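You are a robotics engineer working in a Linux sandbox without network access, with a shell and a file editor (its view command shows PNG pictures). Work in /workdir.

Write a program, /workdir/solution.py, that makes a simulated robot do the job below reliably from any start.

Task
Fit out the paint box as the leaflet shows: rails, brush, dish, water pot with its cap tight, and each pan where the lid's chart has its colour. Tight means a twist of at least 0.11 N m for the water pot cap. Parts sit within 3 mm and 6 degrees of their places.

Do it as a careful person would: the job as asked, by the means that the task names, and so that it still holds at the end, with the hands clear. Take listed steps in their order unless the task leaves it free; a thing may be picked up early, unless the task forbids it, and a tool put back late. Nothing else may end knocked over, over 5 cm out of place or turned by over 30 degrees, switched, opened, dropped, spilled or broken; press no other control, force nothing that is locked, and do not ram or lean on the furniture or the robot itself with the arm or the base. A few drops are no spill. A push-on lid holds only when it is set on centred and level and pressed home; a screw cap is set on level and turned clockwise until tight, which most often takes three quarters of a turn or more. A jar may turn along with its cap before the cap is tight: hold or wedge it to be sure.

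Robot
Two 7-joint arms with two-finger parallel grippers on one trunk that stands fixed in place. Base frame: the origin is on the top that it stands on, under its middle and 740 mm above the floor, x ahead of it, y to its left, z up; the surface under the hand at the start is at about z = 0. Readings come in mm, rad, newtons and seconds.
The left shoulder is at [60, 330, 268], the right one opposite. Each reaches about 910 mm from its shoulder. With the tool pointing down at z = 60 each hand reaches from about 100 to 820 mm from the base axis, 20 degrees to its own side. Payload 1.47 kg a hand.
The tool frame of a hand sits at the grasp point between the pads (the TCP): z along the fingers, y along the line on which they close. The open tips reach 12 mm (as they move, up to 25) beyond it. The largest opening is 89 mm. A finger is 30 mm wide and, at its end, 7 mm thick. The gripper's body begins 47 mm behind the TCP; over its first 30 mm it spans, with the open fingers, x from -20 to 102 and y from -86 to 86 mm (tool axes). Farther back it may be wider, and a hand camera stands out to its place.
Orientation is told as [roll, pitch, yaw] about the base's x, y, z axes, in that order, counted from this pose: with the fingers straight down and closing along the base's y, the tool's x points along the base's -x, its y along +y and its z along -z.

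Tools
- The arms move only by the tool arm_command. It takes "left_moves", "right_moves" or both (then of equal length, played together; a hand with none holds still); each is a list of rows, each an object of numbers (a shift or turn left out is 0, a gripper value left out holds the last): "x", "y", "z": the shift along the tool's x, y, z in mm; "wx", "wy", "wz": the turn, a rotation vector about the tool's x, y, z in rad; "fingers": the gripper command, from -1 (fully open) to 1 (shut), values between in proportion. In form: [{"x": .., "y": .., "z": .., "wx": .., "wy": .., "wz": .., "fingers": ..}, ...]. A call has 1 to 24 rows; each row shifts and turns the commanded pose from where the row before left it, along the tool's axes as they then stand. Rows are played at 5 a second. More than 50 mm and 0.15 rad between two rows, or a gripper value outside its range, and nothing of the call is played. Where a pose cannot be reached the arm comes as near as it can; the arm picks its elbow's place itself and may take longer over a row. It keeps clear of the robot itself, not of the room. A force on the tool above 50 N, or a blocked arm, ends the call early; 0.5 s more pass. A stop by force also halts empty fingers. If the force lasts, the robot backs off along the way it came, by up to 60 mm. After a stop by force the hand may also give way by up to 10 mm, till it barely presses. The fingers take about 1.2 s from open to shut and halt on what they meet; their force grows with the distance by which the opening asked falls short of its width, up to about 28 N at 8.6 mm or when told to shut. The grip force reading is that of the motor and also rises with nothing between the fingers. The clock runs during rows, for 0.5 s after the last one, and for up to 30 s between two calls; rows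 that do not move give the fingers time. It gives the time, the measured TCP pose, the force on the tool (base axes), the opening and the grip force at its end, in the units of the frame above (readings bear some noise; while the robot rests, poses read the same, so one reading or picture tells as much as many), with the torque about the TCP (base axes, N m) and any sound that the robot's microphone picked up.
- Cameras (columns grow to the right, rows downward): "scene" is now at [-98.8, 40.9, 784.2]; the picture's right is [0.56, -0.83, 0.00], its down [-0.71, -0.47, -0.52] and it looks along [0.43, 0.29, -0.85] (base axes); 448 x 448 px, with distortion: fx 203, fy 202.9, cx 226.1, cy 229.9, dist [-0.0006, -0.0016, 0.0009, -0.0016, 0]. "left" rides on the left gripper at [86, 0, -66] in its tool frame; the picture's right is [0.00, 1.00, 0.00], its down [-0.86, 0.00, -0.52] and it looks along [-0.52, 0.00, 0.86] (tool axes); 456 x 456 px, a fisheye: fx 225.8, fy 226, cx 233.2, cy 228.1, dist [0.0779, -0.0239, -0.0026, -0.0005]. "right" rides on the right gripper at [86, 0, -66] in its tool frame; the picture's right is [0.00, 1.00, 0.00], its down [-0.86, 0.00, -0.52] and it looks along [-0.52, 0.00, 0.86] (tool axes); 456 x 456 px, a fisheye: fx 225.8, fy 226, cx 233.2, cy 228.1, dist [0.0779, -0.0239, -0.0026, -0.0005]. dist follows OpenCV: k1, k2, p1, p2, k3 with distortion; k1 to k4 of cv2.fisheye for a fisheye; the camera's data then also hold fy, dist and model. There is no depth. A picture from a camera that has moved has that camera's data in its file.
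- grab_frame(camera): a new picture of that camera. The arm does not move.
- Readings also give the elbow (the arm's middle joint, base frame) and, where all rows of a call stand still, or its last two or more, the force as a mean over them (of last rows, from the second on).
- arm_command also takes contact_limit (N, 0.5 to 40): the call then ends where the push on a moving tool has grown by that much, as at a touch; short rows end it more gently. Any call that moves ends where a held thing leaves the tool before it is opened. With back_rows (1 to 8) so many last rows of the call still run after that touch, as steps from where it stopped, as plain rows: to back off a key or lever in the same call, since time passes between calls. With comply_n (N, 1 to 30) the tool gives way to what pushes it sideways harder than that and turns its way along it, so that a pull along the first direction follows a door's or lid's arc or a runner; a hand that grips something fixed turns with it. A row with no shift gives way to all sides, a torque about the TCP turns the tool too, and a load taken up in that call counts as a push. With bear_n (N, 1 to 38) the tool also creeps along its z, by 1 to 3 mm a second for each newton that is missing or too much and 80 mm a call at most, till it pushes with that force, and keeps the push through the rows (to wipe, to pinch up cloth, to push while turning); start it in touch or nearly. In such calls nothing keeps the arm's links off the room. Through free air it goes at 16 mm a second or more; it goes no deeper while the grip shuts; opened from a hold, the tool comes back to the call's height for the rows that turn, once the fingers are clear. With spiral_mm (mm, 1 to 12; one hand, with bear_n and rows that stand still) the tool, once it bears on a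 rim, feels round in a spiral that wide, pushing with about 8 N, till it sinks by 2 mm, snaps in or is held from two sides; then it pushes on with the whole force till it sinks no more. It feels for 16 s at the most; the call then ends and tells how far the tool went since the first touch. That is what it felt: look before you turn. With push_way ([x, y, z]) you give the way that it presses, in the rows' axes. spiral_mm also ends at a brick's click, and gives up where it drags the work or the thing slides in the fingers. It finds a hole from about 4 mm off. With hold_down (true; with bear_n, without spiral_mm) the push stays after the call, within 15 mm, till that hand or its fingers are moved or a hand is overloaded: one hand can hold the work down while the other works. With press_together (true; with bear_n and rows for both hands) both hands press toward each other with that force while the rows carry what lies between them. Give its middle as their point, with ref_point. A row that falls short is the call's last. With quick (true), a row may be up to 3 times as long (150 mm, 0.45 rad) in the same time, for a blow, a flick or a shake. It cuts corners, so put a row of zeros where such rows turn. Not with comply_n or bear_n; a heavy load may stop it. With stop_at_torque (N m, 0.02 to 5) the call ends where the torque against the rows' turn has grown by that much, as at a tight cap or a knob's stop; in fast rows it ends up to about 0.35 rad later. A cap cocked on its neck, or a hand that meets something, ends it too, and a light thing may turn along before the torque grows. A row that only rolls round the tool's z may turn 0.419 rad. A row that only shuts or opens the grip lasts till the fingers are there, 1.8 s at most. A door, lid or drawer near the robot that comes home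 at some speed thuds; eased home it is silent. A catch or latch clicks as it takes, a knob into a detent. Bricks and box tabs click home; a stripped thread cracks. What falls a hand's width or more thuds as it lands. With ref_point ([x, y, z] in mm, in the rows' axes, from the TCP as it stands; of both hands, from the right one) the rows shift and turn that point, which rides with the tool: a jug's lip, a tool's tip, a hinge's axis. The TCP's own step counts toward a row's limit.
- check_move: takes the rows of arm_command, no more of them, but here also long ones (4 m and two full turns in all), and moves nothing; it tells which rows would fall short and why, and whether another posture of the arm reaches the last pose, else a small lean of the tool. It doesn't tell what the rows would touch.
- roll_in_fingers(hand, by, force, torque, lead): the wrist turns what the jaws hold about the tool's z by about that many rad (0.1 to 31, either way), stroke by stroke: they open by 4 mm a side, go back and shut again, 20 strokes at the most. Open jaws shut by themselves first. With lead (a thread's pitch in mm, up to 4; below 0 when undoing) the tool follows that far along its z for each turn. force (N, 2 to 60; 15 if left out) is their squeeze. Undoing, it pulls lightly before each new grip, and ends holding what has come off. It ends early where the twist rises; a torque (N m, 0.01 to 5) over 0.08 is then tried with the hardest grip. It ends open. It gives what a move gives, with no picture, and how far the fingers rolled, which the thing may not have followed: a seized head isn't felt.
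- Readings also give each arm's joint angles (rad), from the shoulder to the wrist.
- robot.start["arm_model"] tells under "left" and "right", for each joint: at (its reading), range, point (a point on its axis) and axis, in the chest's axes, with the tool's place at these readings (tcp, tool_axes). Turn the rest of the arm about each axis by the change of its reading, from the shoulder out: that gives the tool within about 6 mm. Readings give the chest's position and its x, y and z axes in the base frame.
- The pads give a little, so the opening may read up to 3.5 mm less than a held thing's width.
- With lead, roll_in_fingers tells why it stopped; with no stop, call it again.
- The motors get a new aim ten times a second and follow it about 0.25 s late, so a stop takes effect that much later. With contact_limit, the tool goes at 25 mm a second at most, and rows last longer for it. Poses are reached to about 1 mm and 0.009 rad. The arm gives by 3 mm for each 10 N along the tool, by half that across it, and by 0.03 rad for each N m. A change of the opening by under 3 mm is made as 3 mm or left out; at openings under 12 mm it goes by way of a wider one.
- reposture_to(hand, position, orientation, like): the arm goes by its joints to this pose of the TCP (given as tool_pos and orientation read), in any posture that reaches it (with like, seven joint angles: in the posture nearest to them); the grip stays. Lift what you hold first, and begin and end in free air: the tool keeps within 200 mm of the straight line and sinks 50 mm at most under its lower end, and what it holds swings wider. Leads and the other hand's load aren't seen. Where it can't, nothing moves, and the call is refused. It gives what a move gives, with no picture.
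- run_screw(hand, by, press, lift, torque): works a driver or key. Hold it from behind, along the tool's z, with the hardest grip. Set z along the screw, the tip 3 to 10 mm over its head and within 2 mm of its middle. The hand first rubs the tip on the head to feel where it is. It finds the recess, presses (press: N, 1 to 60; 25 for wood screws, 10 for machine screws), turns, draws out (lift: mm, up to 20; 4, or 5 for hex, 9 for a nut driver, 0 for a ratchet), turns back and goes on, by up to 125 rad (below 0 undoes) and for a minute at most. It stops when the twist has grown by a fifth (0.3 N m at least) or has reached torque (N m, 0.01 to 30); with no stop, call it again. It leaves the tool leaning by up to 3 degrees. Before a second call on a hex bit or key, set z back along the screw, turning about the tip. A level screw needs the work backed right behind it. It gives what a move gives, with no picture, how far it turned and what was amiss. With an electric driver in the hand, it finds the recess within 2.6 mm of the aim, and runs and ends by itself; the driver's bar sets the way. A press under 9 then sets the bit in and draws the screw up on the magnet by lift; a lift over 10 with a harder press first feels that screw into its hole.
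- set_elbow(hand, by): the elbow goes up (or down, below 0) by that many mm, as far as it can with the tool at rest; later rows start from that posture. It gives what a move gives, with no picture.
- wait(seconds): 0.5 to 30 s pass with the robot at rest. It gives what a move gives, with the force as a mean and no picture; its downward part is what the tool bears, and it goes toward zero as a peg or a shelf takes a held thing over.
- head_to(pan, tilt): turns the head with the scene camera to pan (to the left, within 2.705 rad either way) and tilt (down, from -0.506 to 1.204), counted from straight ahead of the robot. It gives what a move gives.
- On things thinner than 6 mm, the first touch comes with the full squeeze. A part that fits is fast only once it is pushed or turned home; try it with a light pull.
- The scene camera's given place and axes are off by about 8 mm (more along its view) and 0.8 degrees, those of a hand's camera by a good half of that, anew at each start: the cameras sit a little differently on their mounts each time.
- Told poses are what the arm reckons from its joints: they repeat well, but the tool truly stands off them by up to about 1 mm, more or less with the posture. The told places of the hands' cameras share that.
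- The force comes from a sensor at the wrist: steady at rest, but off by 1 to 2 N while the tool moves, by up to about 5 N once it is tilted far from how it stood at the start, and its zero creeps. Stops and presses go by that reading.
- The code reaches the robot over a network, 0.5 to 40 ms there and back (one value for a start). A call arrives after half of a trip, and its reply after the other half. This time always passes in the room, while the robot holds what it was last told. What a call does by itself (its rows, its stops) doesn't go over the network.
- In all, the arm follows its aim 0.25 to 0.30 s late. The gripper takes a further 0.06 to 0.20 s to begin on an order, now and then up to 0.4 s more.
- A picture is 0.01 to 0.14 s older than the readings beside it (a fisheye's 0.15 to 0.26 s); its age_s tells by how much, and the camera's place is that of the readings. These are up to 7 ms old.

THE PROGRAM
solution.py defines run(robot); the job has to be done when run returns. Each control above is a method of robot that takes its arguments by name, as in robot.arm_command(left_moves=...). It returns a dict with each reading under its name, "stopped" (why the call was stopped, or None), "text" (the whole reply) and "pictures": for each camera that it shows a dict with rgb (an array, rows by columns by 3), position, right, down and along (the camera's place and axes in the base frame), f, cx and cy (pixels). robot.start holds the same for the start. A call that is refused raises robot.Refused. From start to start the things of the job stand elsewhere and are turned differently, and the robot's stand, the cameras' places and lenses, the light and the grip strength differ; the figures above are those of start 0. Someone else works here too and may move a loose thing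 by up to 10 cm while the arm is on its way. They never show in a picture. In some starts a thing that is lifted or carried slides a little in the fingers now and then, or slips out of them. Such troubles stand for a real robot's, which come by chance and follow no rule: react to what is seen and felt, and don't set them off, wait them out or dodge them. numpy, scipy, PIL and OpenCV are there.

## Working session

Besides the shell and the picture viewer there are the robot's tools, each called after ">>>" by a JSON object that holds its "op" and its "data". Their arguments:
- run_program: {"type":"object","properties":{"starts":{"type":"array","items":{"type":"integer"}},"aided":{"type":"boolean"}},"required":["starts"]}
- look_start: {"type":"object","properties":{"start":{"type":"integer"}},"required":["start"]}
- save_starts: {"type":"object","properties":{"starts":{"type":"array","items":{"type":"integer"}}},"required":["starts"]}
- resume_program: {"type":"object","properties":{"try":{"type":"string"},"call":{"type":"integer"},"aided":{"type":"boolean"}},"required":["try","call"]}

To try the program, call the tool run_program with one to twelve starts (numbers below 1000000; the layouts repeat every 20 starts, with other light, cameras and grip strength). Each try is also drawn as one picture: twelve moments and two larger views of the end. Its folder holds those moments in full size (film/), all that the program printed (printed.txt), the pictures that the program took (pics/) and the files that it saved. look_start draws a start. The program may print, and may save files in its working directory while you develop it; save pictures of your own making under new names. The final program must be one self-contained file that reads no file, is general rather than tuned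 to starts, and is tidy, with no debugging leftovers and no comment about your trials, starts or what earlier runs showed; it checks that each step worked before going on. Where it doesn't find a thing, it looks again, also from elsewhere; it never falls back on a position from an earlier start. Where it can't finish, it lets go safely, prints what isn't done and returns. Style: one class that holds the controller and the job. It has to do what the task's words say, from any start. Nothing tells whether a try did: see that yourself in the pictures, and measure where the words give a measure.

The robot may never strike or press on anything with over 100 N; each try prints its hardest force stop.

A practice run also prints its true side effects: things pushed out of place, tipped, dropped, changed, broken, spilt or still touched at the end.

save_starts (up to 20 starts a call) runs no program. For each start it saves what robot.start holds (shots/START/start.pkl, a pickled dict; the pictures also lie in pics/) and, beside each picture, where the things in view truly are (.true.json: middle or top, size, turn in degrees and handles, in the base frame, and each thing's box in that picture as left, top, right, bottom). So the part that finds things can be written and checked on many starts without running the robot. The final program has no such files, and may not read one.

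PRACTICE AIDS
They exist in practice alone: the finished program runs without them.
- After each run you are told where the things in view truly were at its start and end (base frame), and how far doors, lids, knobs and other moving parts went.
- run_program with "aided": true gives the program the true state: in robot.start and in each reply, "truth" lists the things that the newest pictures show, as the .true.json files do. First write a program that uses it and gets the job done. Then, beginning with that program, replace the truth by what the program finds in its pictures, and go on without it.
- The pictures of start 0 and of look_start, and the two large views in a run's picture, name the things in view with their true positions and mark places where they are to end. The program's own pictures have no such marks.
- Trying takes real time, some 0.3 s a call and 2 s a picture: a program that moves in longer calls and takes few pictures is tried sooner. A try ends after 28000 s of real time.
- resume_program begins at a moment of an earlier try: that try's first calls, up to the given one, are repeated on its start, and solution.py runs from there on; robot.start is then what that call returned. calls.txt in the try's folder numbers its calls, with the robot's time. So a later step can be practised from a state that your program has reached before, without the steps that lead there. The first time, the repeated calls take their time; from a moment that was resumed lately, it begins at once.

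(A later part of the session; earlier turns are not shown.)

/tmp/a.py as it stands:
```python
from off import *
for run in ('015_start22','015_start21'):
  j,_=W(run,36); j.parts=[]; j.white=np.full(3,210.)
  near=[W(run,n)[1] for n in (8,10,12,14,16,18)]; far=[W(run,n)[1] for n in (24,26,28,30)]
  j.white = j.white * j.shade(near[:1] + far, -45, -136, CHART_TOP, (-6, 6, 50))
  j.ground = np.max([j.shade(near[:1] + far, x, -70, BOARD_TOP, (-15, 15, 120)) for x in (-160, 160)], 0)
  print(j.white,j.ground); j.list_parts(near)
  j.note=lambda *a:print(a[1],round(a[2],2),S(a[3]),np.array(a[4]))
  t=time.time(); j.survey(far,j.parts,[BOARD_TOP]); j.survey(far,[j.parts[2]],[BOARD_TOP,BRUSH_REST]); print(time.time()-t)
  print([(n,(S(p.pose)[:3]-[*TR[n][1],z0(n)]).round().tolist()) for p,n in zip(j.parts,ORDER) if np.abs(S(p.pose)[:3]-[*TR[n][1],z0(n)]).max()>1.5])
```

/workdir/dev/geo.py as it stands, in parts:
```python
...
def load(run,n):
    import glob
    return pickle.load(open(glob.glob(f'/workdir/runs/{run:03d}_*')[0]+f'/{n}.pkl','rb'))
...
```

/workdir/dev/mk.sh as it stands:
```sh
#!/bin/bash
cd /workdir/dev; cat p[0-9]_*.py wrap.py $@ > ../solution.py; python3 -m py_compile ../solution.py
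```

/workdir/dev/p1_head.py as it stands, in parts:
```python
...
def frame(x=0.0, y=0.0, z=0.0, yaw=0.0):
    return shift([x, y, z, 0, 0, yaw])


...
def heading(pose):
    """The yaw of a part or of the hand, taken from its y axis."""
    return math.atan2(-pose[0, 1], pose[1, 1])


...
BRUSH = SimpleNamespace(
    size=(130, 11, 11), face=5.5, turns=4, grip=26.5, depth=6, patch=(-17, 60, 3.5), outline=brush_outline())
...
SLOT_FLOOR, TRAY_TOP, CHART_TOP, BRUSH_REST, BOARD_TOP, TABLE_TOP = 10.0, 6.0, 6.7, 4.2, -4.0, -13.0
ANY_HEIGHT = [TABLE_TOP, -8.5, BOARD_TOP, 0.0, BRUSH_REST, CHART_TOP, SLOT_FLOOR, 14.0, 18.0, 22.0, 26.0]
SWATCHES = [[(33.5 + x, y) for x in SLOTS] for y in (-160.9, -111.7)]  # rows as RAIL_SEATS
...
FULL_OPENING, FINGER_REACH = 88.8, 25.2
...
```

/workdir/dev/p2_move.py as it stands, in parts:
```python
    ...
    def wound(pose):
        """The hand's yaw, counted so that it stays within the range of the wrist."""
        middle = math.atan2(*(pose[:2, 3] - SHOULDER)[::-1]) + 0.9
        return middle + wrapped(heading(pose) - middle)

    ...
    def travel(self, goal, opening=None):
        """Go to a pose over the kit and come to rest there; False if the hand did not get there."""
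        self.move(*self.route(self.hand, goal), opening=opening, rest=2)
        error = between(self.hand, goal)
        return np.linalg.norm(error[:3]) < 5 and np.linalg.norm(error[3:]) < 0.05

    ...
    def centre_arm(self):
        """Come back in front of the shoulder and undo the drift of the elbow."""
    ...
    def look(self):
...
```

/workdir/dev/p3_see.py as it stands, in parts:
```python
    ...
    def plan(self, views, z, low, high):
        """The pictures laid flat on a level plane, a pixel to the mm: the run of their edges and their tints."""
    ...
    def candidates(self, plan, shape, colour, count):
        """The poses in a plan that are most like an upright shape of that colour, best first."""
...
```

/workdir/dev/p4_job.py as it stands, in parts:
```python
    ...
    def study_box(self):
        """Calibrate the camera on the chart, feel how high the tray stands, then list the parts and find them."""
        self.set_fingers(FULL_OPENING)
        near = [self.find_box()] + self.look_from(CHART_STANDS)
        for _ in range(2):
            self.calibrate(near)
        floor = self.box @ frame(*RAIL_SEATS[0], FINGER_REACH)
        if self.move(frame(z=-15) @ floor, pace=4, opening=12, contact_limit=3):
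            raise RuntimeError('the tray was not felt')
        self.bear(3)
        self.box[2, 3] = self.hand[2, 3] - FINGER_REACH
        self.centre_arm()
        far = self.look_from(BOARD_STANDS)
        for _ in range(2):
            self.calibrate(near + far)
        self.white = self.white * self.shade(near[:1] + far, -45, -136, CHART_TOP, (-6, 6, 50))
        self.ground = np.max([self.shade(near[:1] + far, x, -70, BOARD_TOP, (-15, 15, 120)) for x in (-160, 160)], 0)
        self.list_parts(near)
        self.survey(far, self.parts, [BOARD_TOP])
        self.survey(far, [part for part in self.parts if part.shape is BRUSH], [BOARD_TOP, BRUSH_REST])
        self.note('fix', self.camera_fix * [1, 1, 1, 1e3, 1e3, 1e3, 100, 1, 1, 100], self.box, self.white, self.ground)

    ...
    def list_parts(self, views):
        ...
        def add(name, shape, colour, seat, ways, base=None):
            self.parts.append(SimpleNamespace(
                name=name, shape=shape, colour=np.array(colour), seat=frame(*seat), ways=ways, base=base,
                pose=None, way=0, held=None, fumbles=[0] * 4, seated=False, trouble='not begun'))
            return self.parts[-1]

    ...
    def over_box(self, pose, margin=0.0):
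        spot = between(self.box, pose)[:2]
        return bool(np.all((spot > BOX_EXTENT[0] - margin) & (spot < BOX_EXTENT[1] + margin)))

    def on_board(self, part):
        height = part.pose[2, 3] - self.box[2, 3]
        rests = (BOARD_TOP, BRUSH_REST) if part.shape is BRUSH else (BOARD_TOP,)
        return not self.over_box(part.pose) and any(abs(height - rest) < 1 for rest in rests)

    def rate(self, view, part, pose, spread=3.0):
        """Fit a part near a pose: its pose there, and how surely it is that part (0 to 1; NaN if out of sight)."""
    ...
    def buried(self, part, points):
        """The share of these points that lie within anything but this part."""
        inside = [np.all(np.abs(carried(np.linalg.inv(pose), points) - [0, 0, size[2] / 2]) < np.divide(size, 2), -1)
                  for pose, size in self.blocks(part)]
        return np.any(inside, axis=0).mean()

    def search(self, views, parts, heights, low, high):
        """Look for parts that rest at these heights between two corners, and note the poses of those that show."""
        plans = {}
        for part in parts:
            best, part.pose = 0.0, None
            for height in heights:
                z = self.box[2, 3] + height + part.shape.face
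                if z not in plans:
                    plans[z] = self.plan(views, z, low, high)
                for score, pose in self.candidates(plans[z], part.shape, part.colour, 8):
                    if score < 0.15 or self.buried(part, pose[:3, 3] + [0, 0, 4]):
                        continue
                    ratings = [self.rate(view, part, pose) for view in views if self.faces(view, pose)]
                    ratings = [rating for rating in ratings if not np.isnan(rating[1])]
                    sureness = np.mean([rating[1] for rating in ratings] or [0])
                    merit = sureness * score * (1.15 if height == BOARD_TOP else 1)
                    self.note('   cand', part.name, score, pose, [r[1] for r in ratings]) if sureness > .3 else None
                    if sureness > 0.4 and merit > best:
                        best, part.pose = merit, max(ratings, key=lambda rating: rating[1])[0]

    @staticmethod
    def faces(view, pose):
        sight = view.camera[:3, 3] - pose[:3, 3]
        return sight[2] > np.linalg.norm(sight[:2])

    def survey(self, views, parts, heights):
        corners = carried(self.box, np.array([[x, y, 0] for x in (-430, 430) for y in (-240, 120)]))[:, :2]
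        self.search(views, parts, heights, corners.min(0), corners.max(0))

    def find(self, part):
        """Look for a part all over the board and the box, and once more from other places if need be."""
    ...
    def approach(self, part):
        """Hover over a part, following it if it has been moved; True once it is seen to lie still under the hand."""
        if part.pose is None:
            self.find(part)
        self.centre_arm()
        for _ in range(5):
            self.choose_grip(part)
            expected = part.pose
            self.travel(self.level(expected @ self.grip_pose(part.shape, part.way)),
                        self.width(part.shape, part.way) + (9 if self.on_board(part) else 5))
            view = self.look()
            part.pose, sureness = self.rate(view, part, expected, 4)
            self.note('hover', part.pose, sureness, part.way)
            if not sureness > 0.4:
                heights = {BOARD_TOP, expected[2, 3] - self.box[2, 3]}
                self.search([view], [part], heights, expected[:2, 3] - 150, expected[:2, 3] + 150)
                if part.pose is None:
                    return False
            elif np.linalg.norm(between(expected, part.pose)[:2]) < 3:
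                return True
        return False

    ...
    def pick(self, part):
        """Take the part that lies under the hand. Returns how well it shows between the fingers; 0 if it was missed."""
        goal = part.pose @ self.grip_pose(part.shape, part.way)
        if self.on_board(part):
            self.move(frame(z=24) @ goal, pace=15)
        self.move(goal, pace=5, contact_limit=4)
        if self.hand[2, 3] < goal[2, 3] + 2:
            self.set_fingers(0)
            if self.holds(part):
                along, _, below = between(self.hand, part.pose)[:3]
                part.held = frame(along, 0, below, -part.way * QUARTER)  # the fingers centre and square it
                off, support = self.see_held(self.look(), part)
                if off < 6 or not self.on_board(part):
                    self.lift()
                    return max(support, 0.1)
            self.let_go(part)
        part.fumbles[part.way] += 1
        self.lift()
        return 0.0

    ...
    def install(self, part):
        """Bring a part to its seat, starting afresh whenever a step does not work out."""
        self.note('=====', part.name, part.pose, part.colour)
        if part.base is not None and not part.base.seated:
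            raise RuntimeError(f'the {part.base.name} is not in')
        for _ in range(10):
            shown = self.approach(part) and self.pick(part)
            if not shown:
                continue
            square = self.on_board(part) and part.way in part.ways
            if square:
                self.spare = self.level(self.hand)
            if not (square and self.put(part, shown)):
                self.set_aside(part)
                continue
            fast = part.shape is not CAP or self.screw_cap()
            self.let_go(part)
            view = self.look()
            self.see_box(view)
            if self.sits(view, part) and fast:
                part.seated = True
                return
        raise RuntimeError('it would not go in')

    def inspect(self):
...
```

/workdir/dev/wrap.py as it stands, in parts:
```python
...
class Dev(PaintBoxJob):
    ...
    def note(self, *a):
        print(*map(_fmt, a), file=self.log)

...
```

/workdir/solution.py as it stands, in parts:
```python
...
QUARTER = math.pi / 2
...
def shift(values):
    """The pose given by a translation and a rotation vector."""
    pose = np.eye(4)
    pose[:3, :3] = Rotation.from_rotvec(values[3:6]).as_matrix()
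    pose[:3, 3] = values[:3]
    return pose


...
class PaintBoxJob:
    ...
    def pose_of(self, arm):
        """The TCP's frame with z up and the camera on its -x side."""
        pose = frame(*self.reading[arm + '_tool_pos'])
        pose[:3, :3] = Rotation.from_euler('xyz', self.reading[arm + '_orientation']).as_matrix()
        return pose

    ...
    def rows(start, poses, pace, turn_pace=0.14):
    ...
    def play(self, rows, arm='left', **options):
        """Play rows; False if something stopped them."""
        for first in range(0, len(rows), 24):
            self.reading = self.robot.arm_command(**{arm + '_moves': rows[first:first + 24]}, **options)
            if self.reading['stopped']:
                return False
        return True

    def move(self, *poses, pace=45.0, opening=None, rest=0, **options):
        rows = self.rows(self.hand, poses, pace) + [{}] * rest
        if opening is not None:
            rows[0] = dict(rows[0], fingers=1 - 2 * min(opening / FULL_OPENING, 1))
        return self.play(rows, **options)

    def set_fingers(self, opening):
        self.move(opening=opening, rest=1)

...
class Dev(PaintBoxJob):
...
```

```bash
cd /workdir/dev; python3 - <<'EOF'
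s=open('p4_job.py').read()
a=s.index("    def search("); b=s.index("    def survey(")
s=s[:a]+'''    def confirm(self, views, part, pose):
        """Fit a part in each view that faces it and cross the lines of sight. Returns its pose and the sureness."""
        normal = np.diag([0, 0, 0.003])
        face = frame(z=part.shape.face)
        pull, ratings = normal @ (pose @ face)[:3, 3], []
        for view in views:
            sight = view.camera[:3, 3] - pose[:3, 3]
            sight /= np.linalg.norm(sight)
            fitted, sureness = self.rate(view, part, pose) if sight[2] > 0.7 else (pose, np.nan)
            if sureness > 0:
                across = (np.eye(3) - np.outer(sight, sight)) * (sureness + 0.01) ** 2
                normal, pull = normal + across, pull + across @ (fitted @ face)[:3, 3]
                ratings.append((sureness, heading(fitted)))
        if not ratings:
            return pose, 0.0
        pose = frame(*np.linalg.solve(normal, pull), max(ratings)[1]) @ np.linalg.inv(face)
        for rest in self.box[2, 3] + np.array(self.rests(part)):
            if abs(pose[2, 3] - rest) < 3.5:
                pose[2, 3] = rest
        return pose, np.mean([sureness for sureness, _ in ratings])

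    def search(self, views, parts, heights, low, high):
        """Look for parts that rest near these heights between two corners, and note the poses of those that show."""
        plans = {}
        for part in parts:
            best, part.pose = 0.2, None
            for z in self.box[2, 3] + part.shape.face + np.array(heights or self.rests(part)):
                if z not in plans:
                    plans[z] = self.plan(views, z, low, high)
                for score, pose in self.candidates(plans[z], part.shape, part.colour, 8):
                    if score > best and not self.buried(part, pose[:3, 3] + [0, 0, 6]):
                        pose, sureness = self.confirm(views, part, pose)
                        self.note('   cand', part.name, score, pose, sureness) if score * sureness > .15 else None
                        if score * sureness > best and not self.buried(part, pose[:3, 3] + [0, 0, 4]):
                            best, part.pose = score * sureness, pose

'''+s[b:]
s=s.replace("def survey(self, views, parts, heights):","def survey(self, views, parts, heights=None):")
s=s.replace("""        self.survey(far, self.parts, [BOARD_TOP])
        self.survey(far, [part for part in self.parts if part.shape is BRUSH], [BOARD_TOP, BRUSH_REST])
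""","""        self.survey(far, self.parts)
""")
s=s.replace("""    def on_board(self, part):
        height = part.pose[2, 3] - self.box[2, 3]
        rests = (BOARD_TOP, BRUSH_REST) if part.shape is BRUSH else (BOARD_TOP,)
        return not self.over_box(part.pose) and any(abs(height - rest) < 1 for rest in rests)
""","""    @staticmethod
    def rests(part):
        return [BOARD_TOP, BRUSH_REST] if part.shape is BRUSH else [BOARD_TOP]

    def on_board(self, part):
        height = part.pose[2, 3] - self.box[2, 3]
        return not self.over_box(part.pose) and any(abs(height - rest) < 1 for rest in self.rests(part))
""")
s=s.replace("""                heights = {BOARD_TOP, expected[2, 3] - self.box[2, 3]}
                self.search([view], [part], heights, expected[:2, 3] - 150, expected[:2, 3] + 150)
""","""                self.travel(frame(z=50) @ self.hand @ frame(50), FULL_OPENING)
                self.search([view, self.look()], [part], None, expected[:2, 3] - 180, expected[:2, 3] + 180)
""")
open('p4_job.py','w').write(s)
s=open('p1_head.py').read()
s=s.replace("[TABLE_TOP, -8.5, BOARD_TOP, 0.0, BRUSH_REST, CHART_TOP, SLOT_FLOOR, 14.0, 18.0, 22.0, 26.0]","[TABLE_TOP, BOARD_TOP, 1.0, 7.0, 13.0, 19.0, 25.0]")
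open('p1_head.py','w').write(s)
EOF
sed -i 's/j.survey(far,j.parts,\[BOARD_TOP\]); j.survey(far,\[j.parts\[2\]\],\[BOARD_TOP,BRUSH_REST\]);/j.survey(far,j.parts);/; s/np.array(a\[4\])/round(a[4],2)/' /tmp/a.py; sed -i 's/< 3.5:\n//' p4_job.py; sed 's/abs(pose\[2, 3\] - rest) < 3.5/False/' -i p4_job.py; python3 - < /tmp/a.py; sed -i 's/            if False:/            if abs(pose[2, 3] - rest) < 3.5:/' p4_job.py
```

```text
[211.16 202.98 190.8 ] [0.71 0.62 0.45]
back rail 0.58 [327.96 629.31   8.43  89.82] 0.94
front rail 0.53 [327.32 149.58  10.02  90.08] 0.87
brush 0.53 [400.63 628.29  17.33  89.57] 0.7
brush 0.43 [404.95 651.51   7.67  88.75] 0.51
brush 0.4 [402.38 675.14  13.23 -88.78] 0.5
brush 0.4 [401.75 615.28  14.59  88.79] 0.52
brush 0.57 [399.5  629.07  19.54  89.7 ] 0.73
brush 0.43 [397.76 647.92  22.48  89.09] 0.51
pan 1 of the back rail 0.6 [188.86 220.75   7.46  90.1 ] 0.8
pan 2 of the back rail 0.54 [255.08 129.67  14.67  98.7 ] 0.75
pan 3 of the back rail 0.48 [189.82 619.49   9.4   90.46] 0.76
pan 4 of the back rail 0.47 [190.6  100.61  12.58  90.56] 0.81
pan 5 of the back rail 0.58 [255.3  590.04   9.8   89.97] 0.79
pan 1 of the front rail 0.8 [189.5  679.83   8.87  89.6 ] 0.99
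pan 2 of the front rail 0.7 [254.69 190.75   6.09  91.52] 0.92
pan 3 of the front rail 0.45 [189.62 560.09  10.47  90.75] 0.75
pan 4 of the front rail 0.59 [190.99 159.47  13.38  89.31] 0.85
pan 5 of the front rail 0.77 [254.92 649.77   8.87  90.  ] 0.98
dish 0.64 [400.48  76.42  18.4   89.89] 0.66
water pot 0.51 [405.36 200.03   8.85  -0.7 ] 0.89
cap 0.69 [403.95 139.4   10.52   0.  ] 0.92
18.705341577529907
[('brush', [-1.0, -1.0, 2.0]), ('purple', [-1.0, 1.0, -2.0]), ('pink', [0.0, -0.0, 6.0]), ('orange', [1.0, 1.0, 4.0]), ('brown', [-0.0, 1.0, -3.0]), ('teal', [1.0, -1.0, 4.0]), ('dish', [-5.0, 1.0, 9.0]), ('cap', [-1.0, -1.0, 2.0])]
[243.07 224.02 199.52] [0.69 0.58 0.44]
back rail 0.53 [327.85 630.31   7.45  89.98] 0.92
back rail 0.5 [327.61 150.32   9.16  90.18] 0.87
front rail 0.5 [327.61 150.32   9.16  90.18] 0.87
brush 0.51 [400.71 629.05  16.68  89.93] 0.61
brush 0.42 [402.93 649.99  11.36  89.54] 0.55
brush 0.4 [402.62 676.17  11.71 -88.35] 0.49
brush 0.37 [398.3  614.33  21.5   88.52] 0.47
brush 0.54 [400.05 630.15  17.93  89.89] 0.66
brush 0.43 [397.97 648.24  21.39  89.49] 0.57
brush 0.39 [400.66 674.32  15.43 -88.45] 0.5
brush 0.36 [398.23 661.93  21.22 -90.23] 0.45
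pan 1 of the back rail 0.57 [188.04 222.68   4.65  89.18] 0.77
pan 2 of the back rail 0.53 [255.49 130.07  11.98  91.96] 0.73
pan 3 of the back rail 0.46 [188.91 620.73   8.68  93.09] 0.68
pan 4 of the back rail 0.47 [190.48 101.1   11.8   92.51] 0.74
pan 5 of the back rail 0.55 [254.48 590.3    5.89  89.42] 0.8
pan 1 of the front rail 0.78 [188.98 680.98   9.19  90.55] 0.85
pan 2 of the front rail 0.59 [254.28 190.96   8.16  91.6 ] 0.84
pan 3 of the front rail 0.44 [188.72 560.29   9.04  92.72] 0.7
pan 4 of the front rail 0.62 [190.29 159.88  11.3   89.75] 0.87
pan 5 of the front rail 0.71 [254.48 650.67   7.32  90.32] 0.97
dish 0.62 [401.76  76.7   16.23  89.72] 0.64
water pot 0.49 [405.19 200.55   9.21  -0.74] 0.84
cap 0.73 [405.38 140.4    8.05  -0.  ] 0.95
19.02534294128418
[('rail630', [-0.0, 0.0, -2.0]), ('purple', [-2.0, 3.0, -4.0]), ('pink', [0.0, 0.0, 3.0]), ('orange', [0.0, 1.0, 3.0]), ('yellow', [-1.0, 0.0, -3.0]), ('teal', [0.0, -0.0, 2.0]), ('blue', [-1.0, 1.0, -2.0]), ('dish', [-3.0, 2.0, 7.0])]
```

```bash
cd /workdir/dev; python3 - <<'EOF'
s=open('p4_job.py').read()
s=s.replace("""        for rest in self.box[2, 3] + np.array(self.rests(part)):
            if abs(pose[2, 3] - rest) < 3.5:
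                pose[2, 3] = rest
""","""        rest = min(self.box[2, 3] + np.array(self.rests(part)), key=lambda z: abs(z - pose[2, 3]))
        if abs(pose[2, 3] - rest) < snap and not self.over_box(pose):
            pose[2, 3] = rest
""")
s=s.replace('''    def confirm(self, views, part, pose):
        """Fit a part in each view that faces it and cross the lines of sight. Returns its pose and the sureness."""''',
'''    def confirm(self, views, part, pose, snap):
        """Fit a part in each view that faces it and cross the lines of sight; within snap of the board it is taken
        to lie on it. Returns its pose and the sureness."""''')
s=s.replace("""                        pose, sureness = self.confirm(views, part, pose)
                        self.note('   cand', part.name, score, pose, sureness) if score * sureness > .15 else None
                        if score * sureness > best and not self.buried(part, pose[:3, 3] + [0, 0, 4]):
                            best, part.pose = score * sureness, pose
""","""                        pose, sureness = self.confirm(views, part, pose, 3.5 if heights else np.inf)
                        merit = score * sureness * (1 if self.on_board(part, pose) else 0.85)
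                        self.note('   cand', part.name, score, pose, sureness) if merit > .12 else None
                        if merit > best and not self.buried(part, pose[:3, 3] + [0, 0, 4]):
                            best, part.pose = merit, pose
""")
s=s.replace("best, part.pose = 0.2, None","best, part.pose = 0.18, None")
s=s.replace("""    def on_board(self, part):
        height = part.pose[2, 3] - self.box[2, 3]
        return not self.over_box(part.pose) and""","""    def on_board(self, part, pose):
        height = pose[2, 3] - self.box[2, 3]
        return not self.over_box(pose) and""")
s=s.replace("self.on_board(part)","self.on_board(part, part.pose)")
s=s.replace("""            if not sureness > 0.4:
                self.travel(frame(z=50) @ self.hand @ frame(50), FULL_OPENING)
                self.search([view, self.look()], [part], None, expected[:2, 3] - 180, expected[:2, 3] + 180)
""","""            if part.stirred or not sureness > 0.45:
                self.travel(self.hand @ frame(z=35, yaw=-1.2 if self.wound(self.hand) > 0.8 else 1.2), FULL_OPENING)
                self.search([view, self.look()], [part], ANY_HEIGHT, expected[:2, 3] - 180, expected[:2, 3] + 180)
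                part.stirred = False
""")
s=s.replace("""        if part.pose is None:
            self.find(part)
        self.centre_arm()
        for _ in range(5):""","""        if part.pose is None:
            self.find(part)
            part.stirred = True
        self.centre_arm()
        for _ in range(6):""")
s=s.replace("fumbles=[0] * 4, seated","fumbles=[0] * 4, stirred=False, seated")
s=s.replace("""        part.fumbles[part.way] += 1
""","""        part.fumbles[part.way] += 1
        part.stirred = True
""")
s=s.replace("""                part.seated = True
                return
""","""                part.seated = True
                return
            part.stirred = True
""")
open('p4_job.py','w').write(s)
EOF
./mk.sh; cat > sm.sh <<'EOF'
#!/bin/bash
# short summary of a run's log
python3 - "$@" <<'PY'
import sys,re,glob
for pat in sys.argv[1:]:
  for d in sorted(glob.glob(f'/workdir/runs/{pat}*')):
    print('\n##',d.split('/')[-1],end=''); n=0
    for l in open(d+'/log.txt'):
        l=l.rstrip(); m=re.match(r'  #(\d+)',l)
        if m:
            n=m[1]
            if re.search('REFUSED|left the tool|sound|heard|blocked|force stop|above 50|short',l): print(' {#%s %s}'%(n,l.split(']')[-1][:90]),end='')
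            continue
        w=l.split()
        if w[0]=='cand': continue
        if w[0]=='=====': print('\n#'+n,re.split(' <| None',l[6:])[0].replace(' of the','').replace(' rail','R'),end=':')
        elif w[0]=='hover': print(' h',w[-2],end='')
        elif w[0]=='box': print('' if float(w[-1])>.75 else ' BOX'+w[-1],end='')
        elif w[0]=='held': print(' g%s/%s'%(w[-2][:-1],w[-1][1:]),end='')
        elif w[0]=='felt': print(' f%s,%s,%s)'%tuple(w[1:4]),end='')
        elif w[0]=='sits': print(' s%s,%s)%s'%(w[1],w[2],w[8][1:]),end='')
        else: print(' ['+l[:140]+']',end='')
    print()
PY
EOF
chmod +x sm.sh
```

```text
(no output)
```

>>> {"op": "run_program", "data": {"starts": [23,24], "aided": true}}

```text
start 23: the program ran to its end; ended at 538 s after 392 calls; force stops 0; side effects: none; picture: runs/016_start23/film.png
truly, at the start (base frame, mm): pan rail middle [328.0, 630.0, 16.0], turned -90.0 degrees; pan rail middle [328.0, 150.0, 16.0], turned -90.0 degrees; yellow paint pan middle [255.0, 590.0, 15.0], turned -90.0 degrees; orange paint pan middle [190.0, 100.0, 15.0], turned -90.0 degrees; red paint pan middle [190.0, 620.0, 15.0], turned -90.0 degrees; pink paint pan middle [255.0, 130.0, 15.0], turned -90.0 degrees; purple paint pan middle [190.0, 220.0, 15.0], turned -90.0 degrees; blue paint pan middle [255.0, 650.0, 15.0], turned -90.0 degrees; teal paint pan middle [190.0, 160.0, 15.0], turned -90.0 degrees; green paint pan middle [190.0, 560.0, 15.0], turned -90.0 degrees; brown paint pan middle [255.0, 190.0, 15.0], turned -90.0 degrees; black paint pan middle [190.0, 680.0, 15.0], turned -90.0 degrees; red travel brush middle [400.0, 630.0, 23.0], turned -90.0 degrees; square mixing dish middle [405.0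, 75.0, 17.0], turned -90.0 degrees; square water pot middle [405.0, 200.0, 24.0], turned -90.0 degrees; water pot cap middle [405.0, 140.0, 14.0], turned -90.0 degrees
truly, at the end (base frame, mm): pan rail middle [259.0, 424.0, 20.0], turned -90.0 degrees; pan rail middle [198.0, 425.0, 20.0], turned -90.0 degrees; yellow paint pan middle [259.0, 479.0, 29.0], turned -90.0 degrees; orange paint pan middle [259.0, 451.0, 29.0], turned -90.0 degrees; red paint pan middle [259.0, 425.0, 29.0], turned -90.0 degrees; pink paint pan middle [259.0, 398.0, 29.0], turned -90.0 degrees; purple paint pan middle [259.0, 370.0, 29.0], turned -90.0 degrees; blue paint pan middle [199.0, 479.0, 29.0], turned -90.0 degrees; teal paint pan middle [198.0, 452.0, 29.0], turned -90.0 degrees; green paint pan middle [198.0, 425.0, 29.0], turned -90.0 degrees; brown paint pan middle [198.0, 398.0, 29.0], turned -90.0 degrees; black paint pan middle [198.0, 371.0, 29.0], turned -90.0 degrees; red travel brush middle [229.0, 426.0, 33.0], turned -90.0 degrees; square mixing dish middle [199.0, 317.0, 21.0], turned -91.0 degrees; square water pot middle [257.0, 316.0, 28.0], turned -90.0 degrees; water pot cap middle [257.0, 316.0, 39.0], turned 91.0 degrees
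The paint box is fitted out and the cap is tight.

start 24: the program ran to its end; ended at 610 s after 458 calls; force stops 0; side effects: none; picture: runs/016_start24/film.png
truly, at the start (base frame, mm): pan rail middle [328.0, 630.0, 16.0], turned -90.0 degrees; pan rail middle [328.0, 150.0, 16.0], turned -90.0 degrees; yellow paint pan middle [255.0, 590.0, 15.0], turned -90.0 degrees; orange paint pan middle [190.0, 100.0, 15.0], turned -90.0 degrees; red paint pan middle [190.0, 620.0, 15.0], turned -90.0 degrees; pink paint pan middle [255.0, 130.0, 15.0], turned -90.0 degrees; purple paint pan middle [190.0, 220.0, 15.0], turned -90.0 degrees; blue paint pan middle [255.0, 650.0, 15.0], turned -90.0 degrees; teal paint pan middle [190.0, 160.0, 15.0], turned -90.0 degrees; green paint pan middle [190.0, 560.0, 15.0], turned -90.0 degrees; brown paint pan middle [255.0, 190.0, 15.0], turned -90.0 degrees; black paint pan middle [190.0, 680.0, 15.0], turned -90.0 degrees; red travel brush middle [400.0, 630.0, 23.0], turned -90.0 degrees; square mixing dish middle [405.0, 75.0, 17.0], turned -90.0 degrees; square water pot middle [405.0, 200.0, 24.0], turned -90.0 degrees; water pot cap middle [405.0, 140.0, 14.0], turned -90.0 degrees
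truly, at the end (base frame, mm): pan rail middle [259.0, 424.0, 20.0], turned -90.0 degrees; pan rail middle [198.0, 424.0, 20.0], turned -90.0 degrees; yellow paint pan middle [259.0, 478.0, 29.0], turned -90.0 degrees; orange paint pan middle [259.0, 451.0, 29.0], turned -90.0 degrees; red paint pan middle [259.0, 424.0, 29.0], turned -90.0 degrees; pink paint pan middle [259.0, 398.0, 29.0], turned -90.0 degrees; purple paint pan middle [259.0, 371.0, 29.0], turned -90.0 degrees; blue paint pan middle [198.0, 478.0, 29.0], turned -90.0 degrees; teal paint pan middle [198.0, 452.0, 29.0], turned -90.0 degrees; green paint pan middle [198.0, 424.0, 29.0], turned -90.0 degrees; brown paint pan middle [198.0, 397.0, 29.0], turned -90.0 degrees; black paint pan middle [197.0, 371.0, 29.0], turned -90.0 degrees; red travel brush middle [228.0, 425.0, 33.0], turned -91.0 degrees; square mixing dish middle [199.0, 317.0, 21.0], turned -90.0 degrees; square water pot middle [257.0, 317.0, 28.0], turned -90.0 degrees; water pot cap middle [257.0, 317.0, 39.0], turned 101.0 degrees
The paint box is fitted out and the cap is tight.
```

```bash
cd /workdir/dev; ./sm.sh 016; cat ../runs/016_start23/printed.txt | tail -5; tail -2 ../runs/016_start24/log.txt | cut -c1-200; grep real ../runs/016_start24/log.txt | tail -1
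```

```text
## 016_start23 [fix [1.68 4.33 -9.15 0.06 2.23 -1.64 -0.32 -1.77 -0.34 -0.22] <228.2 390.8 12.8 89.9> [233.36 223.91 206.77] [0.71 0.62 0.45]]
#31 backR: h 0.94 g0.0/.87 g-0.2/.90 f(0.2,-0.1,0.5) s(0.5,-0.1).96
#51 frontR: h 0.87 g-0.3/.92 g0.0/.90 f(-0.0,-0.3,-0.4) s(0.0,-0.5).95
#70 brush: h 0.83 g-0.1/.88 g0.0/.86 f(0.7,0.6,0.0) s(0.8,-0.4).71
#89 pan 1 backR: h 0.99 g0.3/.98 g0.7/.97 f(0.3,-0.3,-0.9) s(-0.6,-0.5).81
#109 pan 2 backR: h 0.74 g-0.1/.94 g-0.4/.84 f(0.3,-0.7,0.2) s(0.6,-0.2).66
#128 pan 3 backR: h 0.95 g-0.1/.75 g-1.5/.78 f(-0.4,-0.4,1.3) s(0.8,-0.4).99
#151 pan 4 backR: h 0.88 g0.0/.98 g0.1/.81 f(0.0,-0.6,-0.5) s(-0.6,-0.0).85
#171 pan 5 backR: h 0.71 g-0.1/.84 g0.3/.69 f(0.6,-0.7,-0.6) s(0.2,-0.2).72
#190 pan 1 frontR: h 0.99 g-0.3/.98 {#201  stopped in row 4 (left hand): the held thing left the tool; the commanded pose is now the} [LOST] {#219   #219 check "left hand would fall short: row 2, 3, 4 (row 2: the arm would meet the robot} h 0.98 h 0.98 g-0.2/.00 g0.3/.98 f(-0.1,-0.3,-0.7) s(0.4,-0.5).93
#243 pan 2 frontR: h 0.77 g-0.1/.00 g0.2/.92 f(0.9,0.3,-0.4) s(0.7,0.0).67
#264 pan 3 frontR: h 0.96 g0.4/.98 g-0.6/.95 f(0.4,-0.4,-0.3) s(0.8,-0.7).98
#283 pan 4 frontR: h 0.98 g-0.0/.00 g-0.7/.98 f(0.4,1.1,-0.3) s(0.3,1.1).91
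#303 pan 5 frontR: h 0.97 g-0.4/.98 g-0.2/.95 f(0.4,0.6,-0.4) s(0.6,0.4).97
#322 dish: h 0.65 g0.3/.54 g0.5/.44 f(0.4,0.2,0.3) s(-0.4,0.1).78
#343 water pot: h 0.72 g0.3/.67 g-0.7/.58 f(-0.0,0.0,-0.0) s(0.0,0.9).74
#364 cap: h 0.92 g-0.0/.67 g0.0/.58 f(-0.1,0.6,-0.5) s(-1.0,0.4).96 s(-0.6,-0.0).21 s(0.5,0.5).43 s(0.1,0.7).64 s(1.7,0.0).65 s(0.2,0.8).91 s(-0.8,1.0).57 s(0.5,0.7).94 s(-0.9,-2.3).59 s(-0.2,-1.6).67 s(-0.5,-0.7).49 s(0.7,0.9).00 s(0.8,0.9).86 s(1.0,0.5).97 s(0.8,0.8).93 s(0.8,0.2).00 s(-0.4,0.6).82 s(-2.5,0.5).50 s(-1.3,0.6).40 s(-1.3,0.3).00

## 016_start24 [fix [-2.08 1.65 2.26 -6.82 -2.83 2.76 -0.11 -0.76 -0.11 -0.11] <227.9 390.7 12.7 89.8> [250.44 234.70 211.84] [0.79 0.68 0.47]]
#31 backR: h 0.97 g0.0/.92 g0.0/.87 f(0.6,-0.4,-0.3) s(0.6,-0.3).95
#51 frontR: h 0.85 g-0.3/.93 g0.3/.89 f(0.4,-0.2,-0.3) s(0.3,-0.1).94
#70 brush: h 0.84 g0.5/.82 g0.0/.75 f(1.0,0.1,0.0) s(0.7,0.0).73
#89 pan 1 backR: h 0.96 g-0.2/.81 g0.0/.75 f(0.2,0.3,-1.1) s(0.1,0.3).88
#109 pan 2 backR: h 0.80 g-0.1/.64 g0.1/.84 f(0.9,-1.1,0.4) s(0.7,-1.1).71
#132 pan 3 backR: h 0.98 g-0.1/.92 g-0.2/.62 f(0.3,-0.5,-0.4) s(0.3,-0.3).99
#151 pan 4 backR: h 0.93 g-0.3/.87 g0.0/.92 f(0.8,-0.9,-0.4) s(-0.2,-0.6).94
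#171 pan 5 backR: h 0.84 g0.6/.90 g-0.1/.39 [SLID] h 0.79 g-0.0/.81 g0.7/.71 f(0.7,-0.9,-1.0) s(0.2,-0.2).65
#206 pan 1 frontR: h 0.98 g0.0/.81 g-0.3/.80 f(0.6,-0.6,-1.0) s(0.7,-0.8).86
#225 pan 2 frontR: h 0.82 g-0.9/.97 g0.1/.87 f(-0.5,0.6,-0.4) s(-0.3,0.5).89
#247 pan 3 frontR: h 0.94 g-0.4/.87 g0.2/.75 f(-0.0,-0.5,-0.8) s(-0.2,0.1).94
#266 pan 4 frontR: h 0.97 g-0.4/.73 g-0.0/.72 f(0.6,0.5,1.3) s(0.2,0.9).94
#286 pan 5 frontR: h 0.99 g0.6/.95 g-0.1/.60 f(-0.1,0.2,-0.7) s(-0.8,0.6).97
#305 dish: h 0.71 h 0.71 g0.0/.52 {#321  stopped in row 11 (left hand): the held thing left the tool; the commanded pose is now th} [LOST] {#324   #324 check "left hand would fall short: row 3, 4 (row 3: the arm would meet the robot's } {#325   #325 check "left hand would fall short: row 8, 9 (row 8: the arm would meet the robot's } {#326   #326 check "left hand would fall short: row 3, 4 (row 3: the arm would meet the robot's } {#327   #327 check "left hand would fall short: row 8, 9 (row 8: the arm would meet the robot's } {#328   #328 check "left hand would fall short: row 8, 9 (row 8: the arm would meet the robot's } {#329   #329 check "left hand would fall short: row 3, 4 (row 3: the arm would meet the robot's } h 0.34 h 0.38 h 0.29 {#347  left hand out of reach, approached as far as the arm can: row 9 (row 9: the arm would mee} h 0.48 h 0.45 {#359  stopped in row 1 (left hand): the held thing left the tool; the commanded pose is now the} {#364   #364 check "left hand would fall short: row 4, 5, 6 (row 4: the arm would meet the robot} h 0.27 {#371   #371 check "left hand would fall short: row 4 (row 4: the arm would meet the robot's bod} {#372   #372 check "left hand would fall short: row 10 (row 10: the arm would meet the robot's b} {#373   #373 check "left hand would fall short: row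 10 (row 10: the arm would meet the robot's b} {#374   #374 check "left hand would fall short: row 4 (row 4: the arm would meet the robot's bod} h 0.82 g-0.2/.66 h 0.86 g-0.1/.63 g1.1/.56 f(0.2,0.3,0.9) s(-0.6,-0.3).79
#409 water pot: h 0.84 g-0.5/.60 g0.1/.68 f(0.1,-0.1,0.0) s(0.1,0.2).71
#430 cap: h 0.88 g-0.3/.83 g0.2/.55 f(0.4,-0.1,-0.8) s(-0.7,0.3).78 s(0.4,0.1).21 s(-0.3,0.3).59 s(-0.2,0.6).72 s(0.1,-0.0).74 s(0.6,0.7).85 s(-0.5,0.7).62 s(0.4,0.0).97 s(0.3,-0.6).88 s(0.2,-0.4).92 s(0.5,0.7).98 s(-0.1,0.8).91 s(-0.0,0.2).93 s(0.2,0.9).90 s(-0.2,0.4).98 s(-0.4,0.0).78 s(-2.4,0.2).44 s(-0.8,0.0).00
The paint box is fitted out and the cap is tight.
sits (-0.8 0.0 -0.0 | -0.0 -0.0 -0.0) 1.00 cap
  #458 610.4  left_moves=2 [237.90 445.70 212.50] [-0.00 -0.00 1.57] F[0.20 -0.20 0.30] T[0.02 0.03 -0.01] op88.90 q[1.07 0.86 -2.25 2.51 -2.48 -1.32 -0.01] 
  #457 look, real 1116 [red travel brush [-21.17 10.31 -108.95] [228.00 425.00 33.00] -91.00 0]
```

View /workdir/runs/016_start23/film.png

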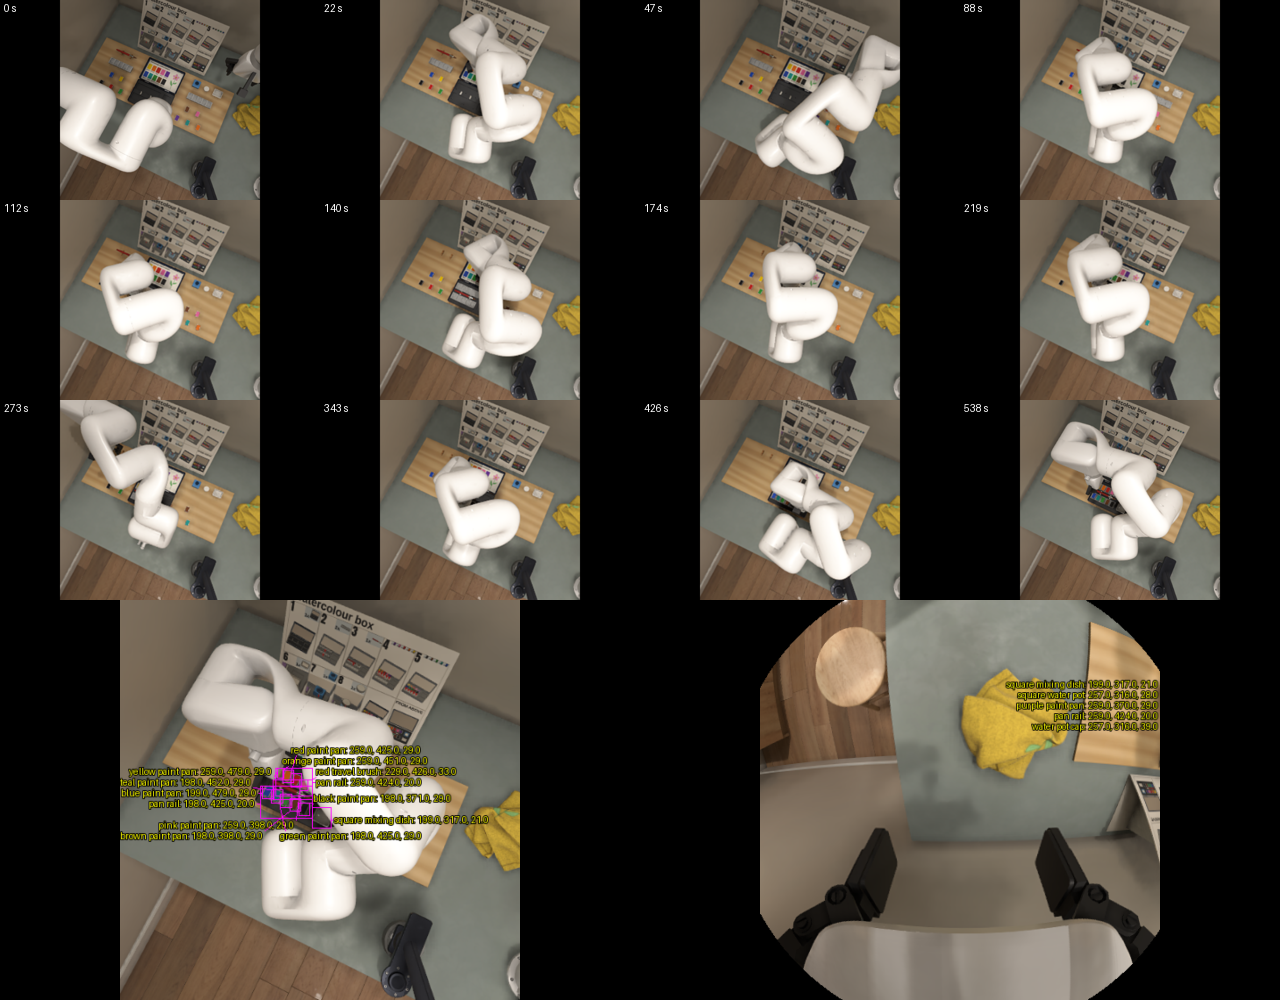

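```bash
cd /workdir/dev; cat > tr.py <<'EOF'
import sys,glob,pickle,re
def track(run,names,tol=0):
    last={}
    for n in sorted(int(re.search(r'v(\d+)',f.split('/')[-1])[1]) for f in glob.glob(f'/workdir/runs/{run}/v*.pkl')):
        for t in pickle.load(open(f'/workdir/runs/{run}/v{n}.pkl','rb'))['truth'] or []:
            if any(k in t['name'] for k in names):
                s=(*[int(c) for c in t['centre']],int(t['yaw']),t['tilt'])
                if t['name'] not in last or max(abs(a-b) for a,b in zip(s,last[t['name']]))>tol: print(n,t['name'],s); last[t['name']]=s
EOF
cat > /tmp/a.py <<'EOF'
from tr import *
track('016_start23',['brush','black']); track('016_start24',['brush','dish']); track('015_start21',['blue'])
EOF
python3 - < /tmp/a.py; awk '/===== dish/,/===== water/' ../runs/016_start24/log.txt | sed 's/ q\[[^]]*\]//; s/ T\[[^]]*\]//; s/left_moves/n/; s/\([0-9]\.[0-9]\)0/\1/g' | cut -c1-190 | sed -n '14,96p'
```

```text
9 black paint pan (190, 680, 15, -90, 0)
9 red travel brush (400, 630, 23, -90, 0)
79 red travel brush (401, 630, 23, -90, 1)
82 red travel brush (227, 424, 63, -90, 1)
89 red travel brush (228, 425, 33, -90, 0)
109 red travel brush (228, 424, 33, -90, 0)
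128 red travel brush (227, 424, 33, -90, 0)
199 black paint pan (190, 680, 15, -91, 0)
206 black paint pan (191, 632, 15, -91, 0)
233 black paint pan (191, 632, 15, -90, 0)
236 black paint pan (197, 370, 57, -90, 0)
243 black paint pan (198, 370, 29, -90, 0)
264 red travel brush (229, 425, 33, -90, 0)
283 black paint pan (199, 370, 29, -90, 0)
283 red travel brush (229, 426, 33, -90, 0)
303 black paint pan (198, 371, 29, -90, 0)
9 red travel brush (400, 630, 23, -90, 0)
9 square mixing dish (405, 75, 17, -90, 0)
82 red travel brush (229, 423, 64, -90, 1)
89 red travel brush (228, 424, 33, -90, 0)
132 red travel brush (227, 425, 33, -90, 0)
225 red travel brush (228, 425, 33, -89, 0)
247 red travel brush (229, 425, 33, -90, 0)
305 red travel brush (229, 425, 33, -91, 0)
319 square mixing dish (405, 76, 17, -89, 0)
333 square mixing dish (222, 292, 35, -91, 21)
368 square mixing dish (221, 315, 27, -93, 0)
391 square mixing dish (405, 76, 17, -89, 0)
398 square mixing dish (200, 317, 59, -91, 0)
409 red travel brush (229, 424, 33, -90, 0)
409 square mixing dish (200, 316, 21, -90, 0)
430 red travel brush (229, 425, 33, -90, 0)
451 red travel brush (228, 425, 33, -91, 0)
451 square mixing dish (199, 317, 21, -90, 0)
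8 blue paint pan (255, 650, 15, -90, 0)
385 blue paint pan (247, 627, 15, -88, 0)
407 blue paint pan (199, 478, 58, -90, 0)
416 blue paint pan (199, 479, 29, -90, 0)
456 blue paint pan (198, 470, 29, -90, 0)
  #316 388.0  n=2 [405.2 74.6 64.7] [-0.0 -0.0 -3.13] F[0.4 -0.1 0.3] op58.8 
  #317 389.6  n=5 contact_limit=4 [404.2 75.6 40.1] [-0.0 -0.0 -3.12] F[0.5 0.1 0.2] op58.8 
  #318 391.5  n=1 [404.1 75.6 40.1] [-0.0 -0.0 -3.12] F[0.6 0.0 0.4] op49.9 
  #319 look, real 721 [square mixing dish [-0.95 -0.34 -23.1] [405.0 76.0 17.0] -89.0 0]
held <-0.5 0.0 -31.4 -90.0> 0.05 0.52
  #320 393.1  n=5 [404.0 75.0 84.6] [-0.0 -0.0 -3.12] F[0.6 -0.1 -0.2] op49.9 
  #321 395.7  n=12 [197.9 316.7 82.6] [0.01 0.0 3.14] F[0.1 -0.1 0.1] op23.9 stopped in row 11 (left hand): the held thing left the tool; the commanded pose is now the measured one
LOST
  #322 397.0  n=1 [198.1 316.8 82.6] [0.01 0.0 3.14] F[0.6 0.0 0.2] op27.6 
  #323 400.0  n=12 [300.1 330.1 110.4] [-0.0 0.0 1.57] F[0.5 -0.1 0.2] op27.6 
  #324 check "left hand would fall short: row 3, 4 (row 3: the arm would meet the robot's body; short by 9.0 mm and 0.0 rad; no clear posture reaches the last pose from here; it does with th
  #325 check "left hand would fall short: row 8, 9 (row 8: the arm would meet the robot's body; short by 9.0 mm and 0.0 rad; no clear posture reaches the last pose from here; it does with th
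  #326 check "left hand would fall short: row 3, 4 (row 3: the arm would meet the robot's body; short by 14.0 mm and 0.0 rad; no clear posture reaches the last pose from here; it does with t
  #327 check "left hand would fall short: row 8, 9 (row 8: the arm would meet the robot's body; short by 14.0 mm and 0.0 rad; no clear posture reaches the last pose from here; it does with t
  #328 check "left hand would fall short: row 8, 9 (row 8: the arm would meet the robot's body; short by 14.0 mm and 0.0 rad; no clear posture reaches the last pose from here; it does with t
  #329 check "left hand would fall short: row 3, 4 (row 3: the arm would meet the robot's body; short by 14.0 mm and 0.0 rad; no clear posture reaches the last pose from here; it does with t
  #330 check 'every row is in reach'
  #331 check 'every row is in reach'
  #332 403.6  n=14 [198.8 316.8 84.6] [-0.0 0.0 -3.14] F[0.7 -0.1 0.3] op55.6 
  #333 look, real 747 [square mixing dish [-23.21 24.89 -49.55] [222.0 292.0 35.0] -91.0 21]
hover <201.9 316.9 8.7 89.6> 0.34 1
  #334 406.4  n=11 [198.2 317.2 120.2] [-0.0 0.0 1.94] F[0.7 -0.2 0.1] op88.9 
  #335 look, real 752 [square mixing dish [-32.05 -13.03 -85.23] [222.0 292.0 35.0] -91.0 21]
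   cand dish 0.46 <258.4 300.1 11.2 90.1> 0.47
   cand dish 0.46 <217.2 293.1 12.7 85.7> 0.44
   cand dish 0.38 <182.0 301.0 16.1 85.3> 0.39
   cand dish 0.38 <263.7 316.0 6.1 1.4> 0.4
   cand dish 0.52 <218.4 293.2 16.5 86.0> 0.44
   cand dish 0.45 <258.1 301.4 17.4 92.3> 0.33
   cand dish 0.44 <180.1 301.9 15.8 89.1> 0.38
   cand dish 0.42 <330.7 301.3 6.2 0.2> 0.51
   cand dish 0.58 <221.3 290.7 24.1 89.2> 0.52
   cand dish 0.46 <182.3 301.1 18.4 87.0> 0.39
   cand dish 0.42 <258.4 299.7 21.3 90.0> 0.45
   cand dish 0.38 <331.2 302.2 15.5 179.3> 0.46
   cand dish 0.59 <219.8 290.9 21.0 87.8> 0.54
   cand dish 0.43 <184.6 298.3 25.0 86.1> 0.4
   cand dish 0.42 <324.2 346.7 20.0 89.6> 0.47
   cand dish 0.41 <267.9 302.0 19.9 -0.1> 0.39
   cand dish 0.38 <328.6 299.6 22.8 178.9> 0.47
   cand dish 0.5 <220.1 290.6 24.5 90.2> 0.53
   cand dish 0.43 <186.6 296.2 35.9 84.2> 0.34
   cand dish 0.38 <322.7 344.4 25.3 89.7> 0.46
   cand dish 0.35 <322.9 301.2 29.3 179.2> 0.49
   cand dish 0.45 <224.2 295.4 36.9 81.8> 0.4
   cand dish 0.42 <189.5 295.5 40.3 85.4> 0.36
  #336 check 'every row is in reach'
  #337 check 'every row is in reach'
  #338 413.4  n=11 [220.8 290.3 84.8] [0.0 -0.0 3.1] F[0.8 -0.1 0.3] op54.9 
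  #339 look, real 765 [square mixing dish [-1.23 -1.75 -49.8] [222.0 292.0 35.0] -91.0 21]
hover <216.1 293.0 21.0 81.6> 0.38 1
  #340 416.2  n=11 [220.3 290.3 120.0] [0.01 -0.0 1.9] F[0.6 0.0 0.2] op88.9 
  #341 look, real 770 [square mixing dish [0.88 -2.59 -84.99] [222.0 292.0 35.0] -91.0 21]
   cand dish 0.48 <219.5 299.1 17.6 179.1> 0.41
   cand dish 0.36 <177.7 303.9 12.9 88.8> 0.4
   cand dish 0.55 <220.0 298.1 19.2 178.6> 0.41
   cand dish 0.41 <177.9 304.4 14.2 89.4> 0.44
   cand dish 0.35 <332.4 298.0 12.5 -0.5> 0.48
   cand dish 0.34 <258.6 304.6 12.2 90.2> 0.47
   cand dish 0.56 <219.2 296.7 20.3 178.3> 0.47
   cand dish 0.42 <178.5 306.2 11.7 87.8> 0.45
   cand dish 0.37 <201.0 354.5 19.7 90.1> 0.6
   cand dish 0.36 <330.9 299.1 19.6 179.6> 0.41
   cand dish 0.52 <219.2 291.2 22.6 86.0> 0.39
   cand dish 0.47 <194.6 360.4 25.7 179.4> 0.43
   cand dish 0.39 <181.8 303.7 19.6 89.0> 0.41
   cand dish 0.35 <331.4 300.1 20.2 179.6> 0.44
   cand dish 0.47 <221.3 288.1 27.7 88.7> 0.46
   cand dish 0.46 <195.7 354.1 31.7 0.3> 0.51
   cand dish 0.38 <186.2 298.9 28.3 88.5> 0.41
   cand dish 0.42 <197.1 348.7 37.7 0.3> 0.47
  #342 check 'every row is in reach'
  #343 check 'every row is in reach'
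  #344 425.5  n=24 [245.7 291.0 86.5] [0.0 -0.0 -1.33] F[0.4 -0.3 0.2] op54.9 
  #345 426.9  n=4 [219.3 296.9 83.4] [0.0 -0.0 -1.6] F[0.5 0.1 0.1] op54.9 
  #346 look, real 789 [square mixing dish [4.73 2.84 -48.41] [222.0 292.0 35.0] -91.0 21]
hover <217.8 292.8 20.3 177.0> 0.29 1
  #347 429.3  n=11 [225.8 295.0 116.9] [0.0 -0.01 -0.47] F[0.6 -0.5 -0.2] op88.9 left hand out of reach, approached as far as the arm can: row 9 (row 9: the arm would meet the robot's body; 
  #348 look, real 794 [square mixing dish [-2.45 -4.64 -81.88] [222.0 292.0 35.0] -91.0 21]
   cand dish 0.51 <223.5 296.4 17.0 96.3> 0.37
   cand dish 0.38 <181.0 298.4 14.7 -2.9> 0.42
   cand dish 0.58 <222.5 296.2 21.1 95.1> 0.5
   cand dish 0.39 <329.8 306.6 13.7 -0.5> 0.54
```

```bash
cd /workdir/dev; cp ../solution.py v2_solution.txt; cat > x_finger.py <<'EOF'


def run(robot):
    j = Dev(robot)
    j.play(j.rows(j.pose_of('right'), [frame(500, -60, 330)], 45), arm='right')
    j.travel(frame(400, 400, 330, 0), 30)
    P = frame(440, 0, 260) @ shift([0, 0, 0, -QUARTER, 0, 0])
    k = 0
    for yaw in (-QUARTER, 0):
        G = P @ frame(yaw=yaw)
        a = Rotation.from_matrix(G[:3, :3]).as_euler('xyz')
        j.reading = robot.reposture_to(hand='left', position=[440, 200, 260], orientation=a.tolist())
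        j.move(frame(0, -20) @ G, rest=2)
        for op in (30, 55) if k == 0 else (30,):
            j.set_fingers(op); j.move(rest=2)
            p = robot.grab_frame(camera='right')['pictures']['right']
            pickle.dump(dict(p, hand=j.hand, op=j.opening), open(f'f{k}.pkl', 'wb')); k += 1
        j.move(frame(0, 200) @ G, opening=30)
EOF
./mk.sh x_finger.py
```

```text
(no output)
```

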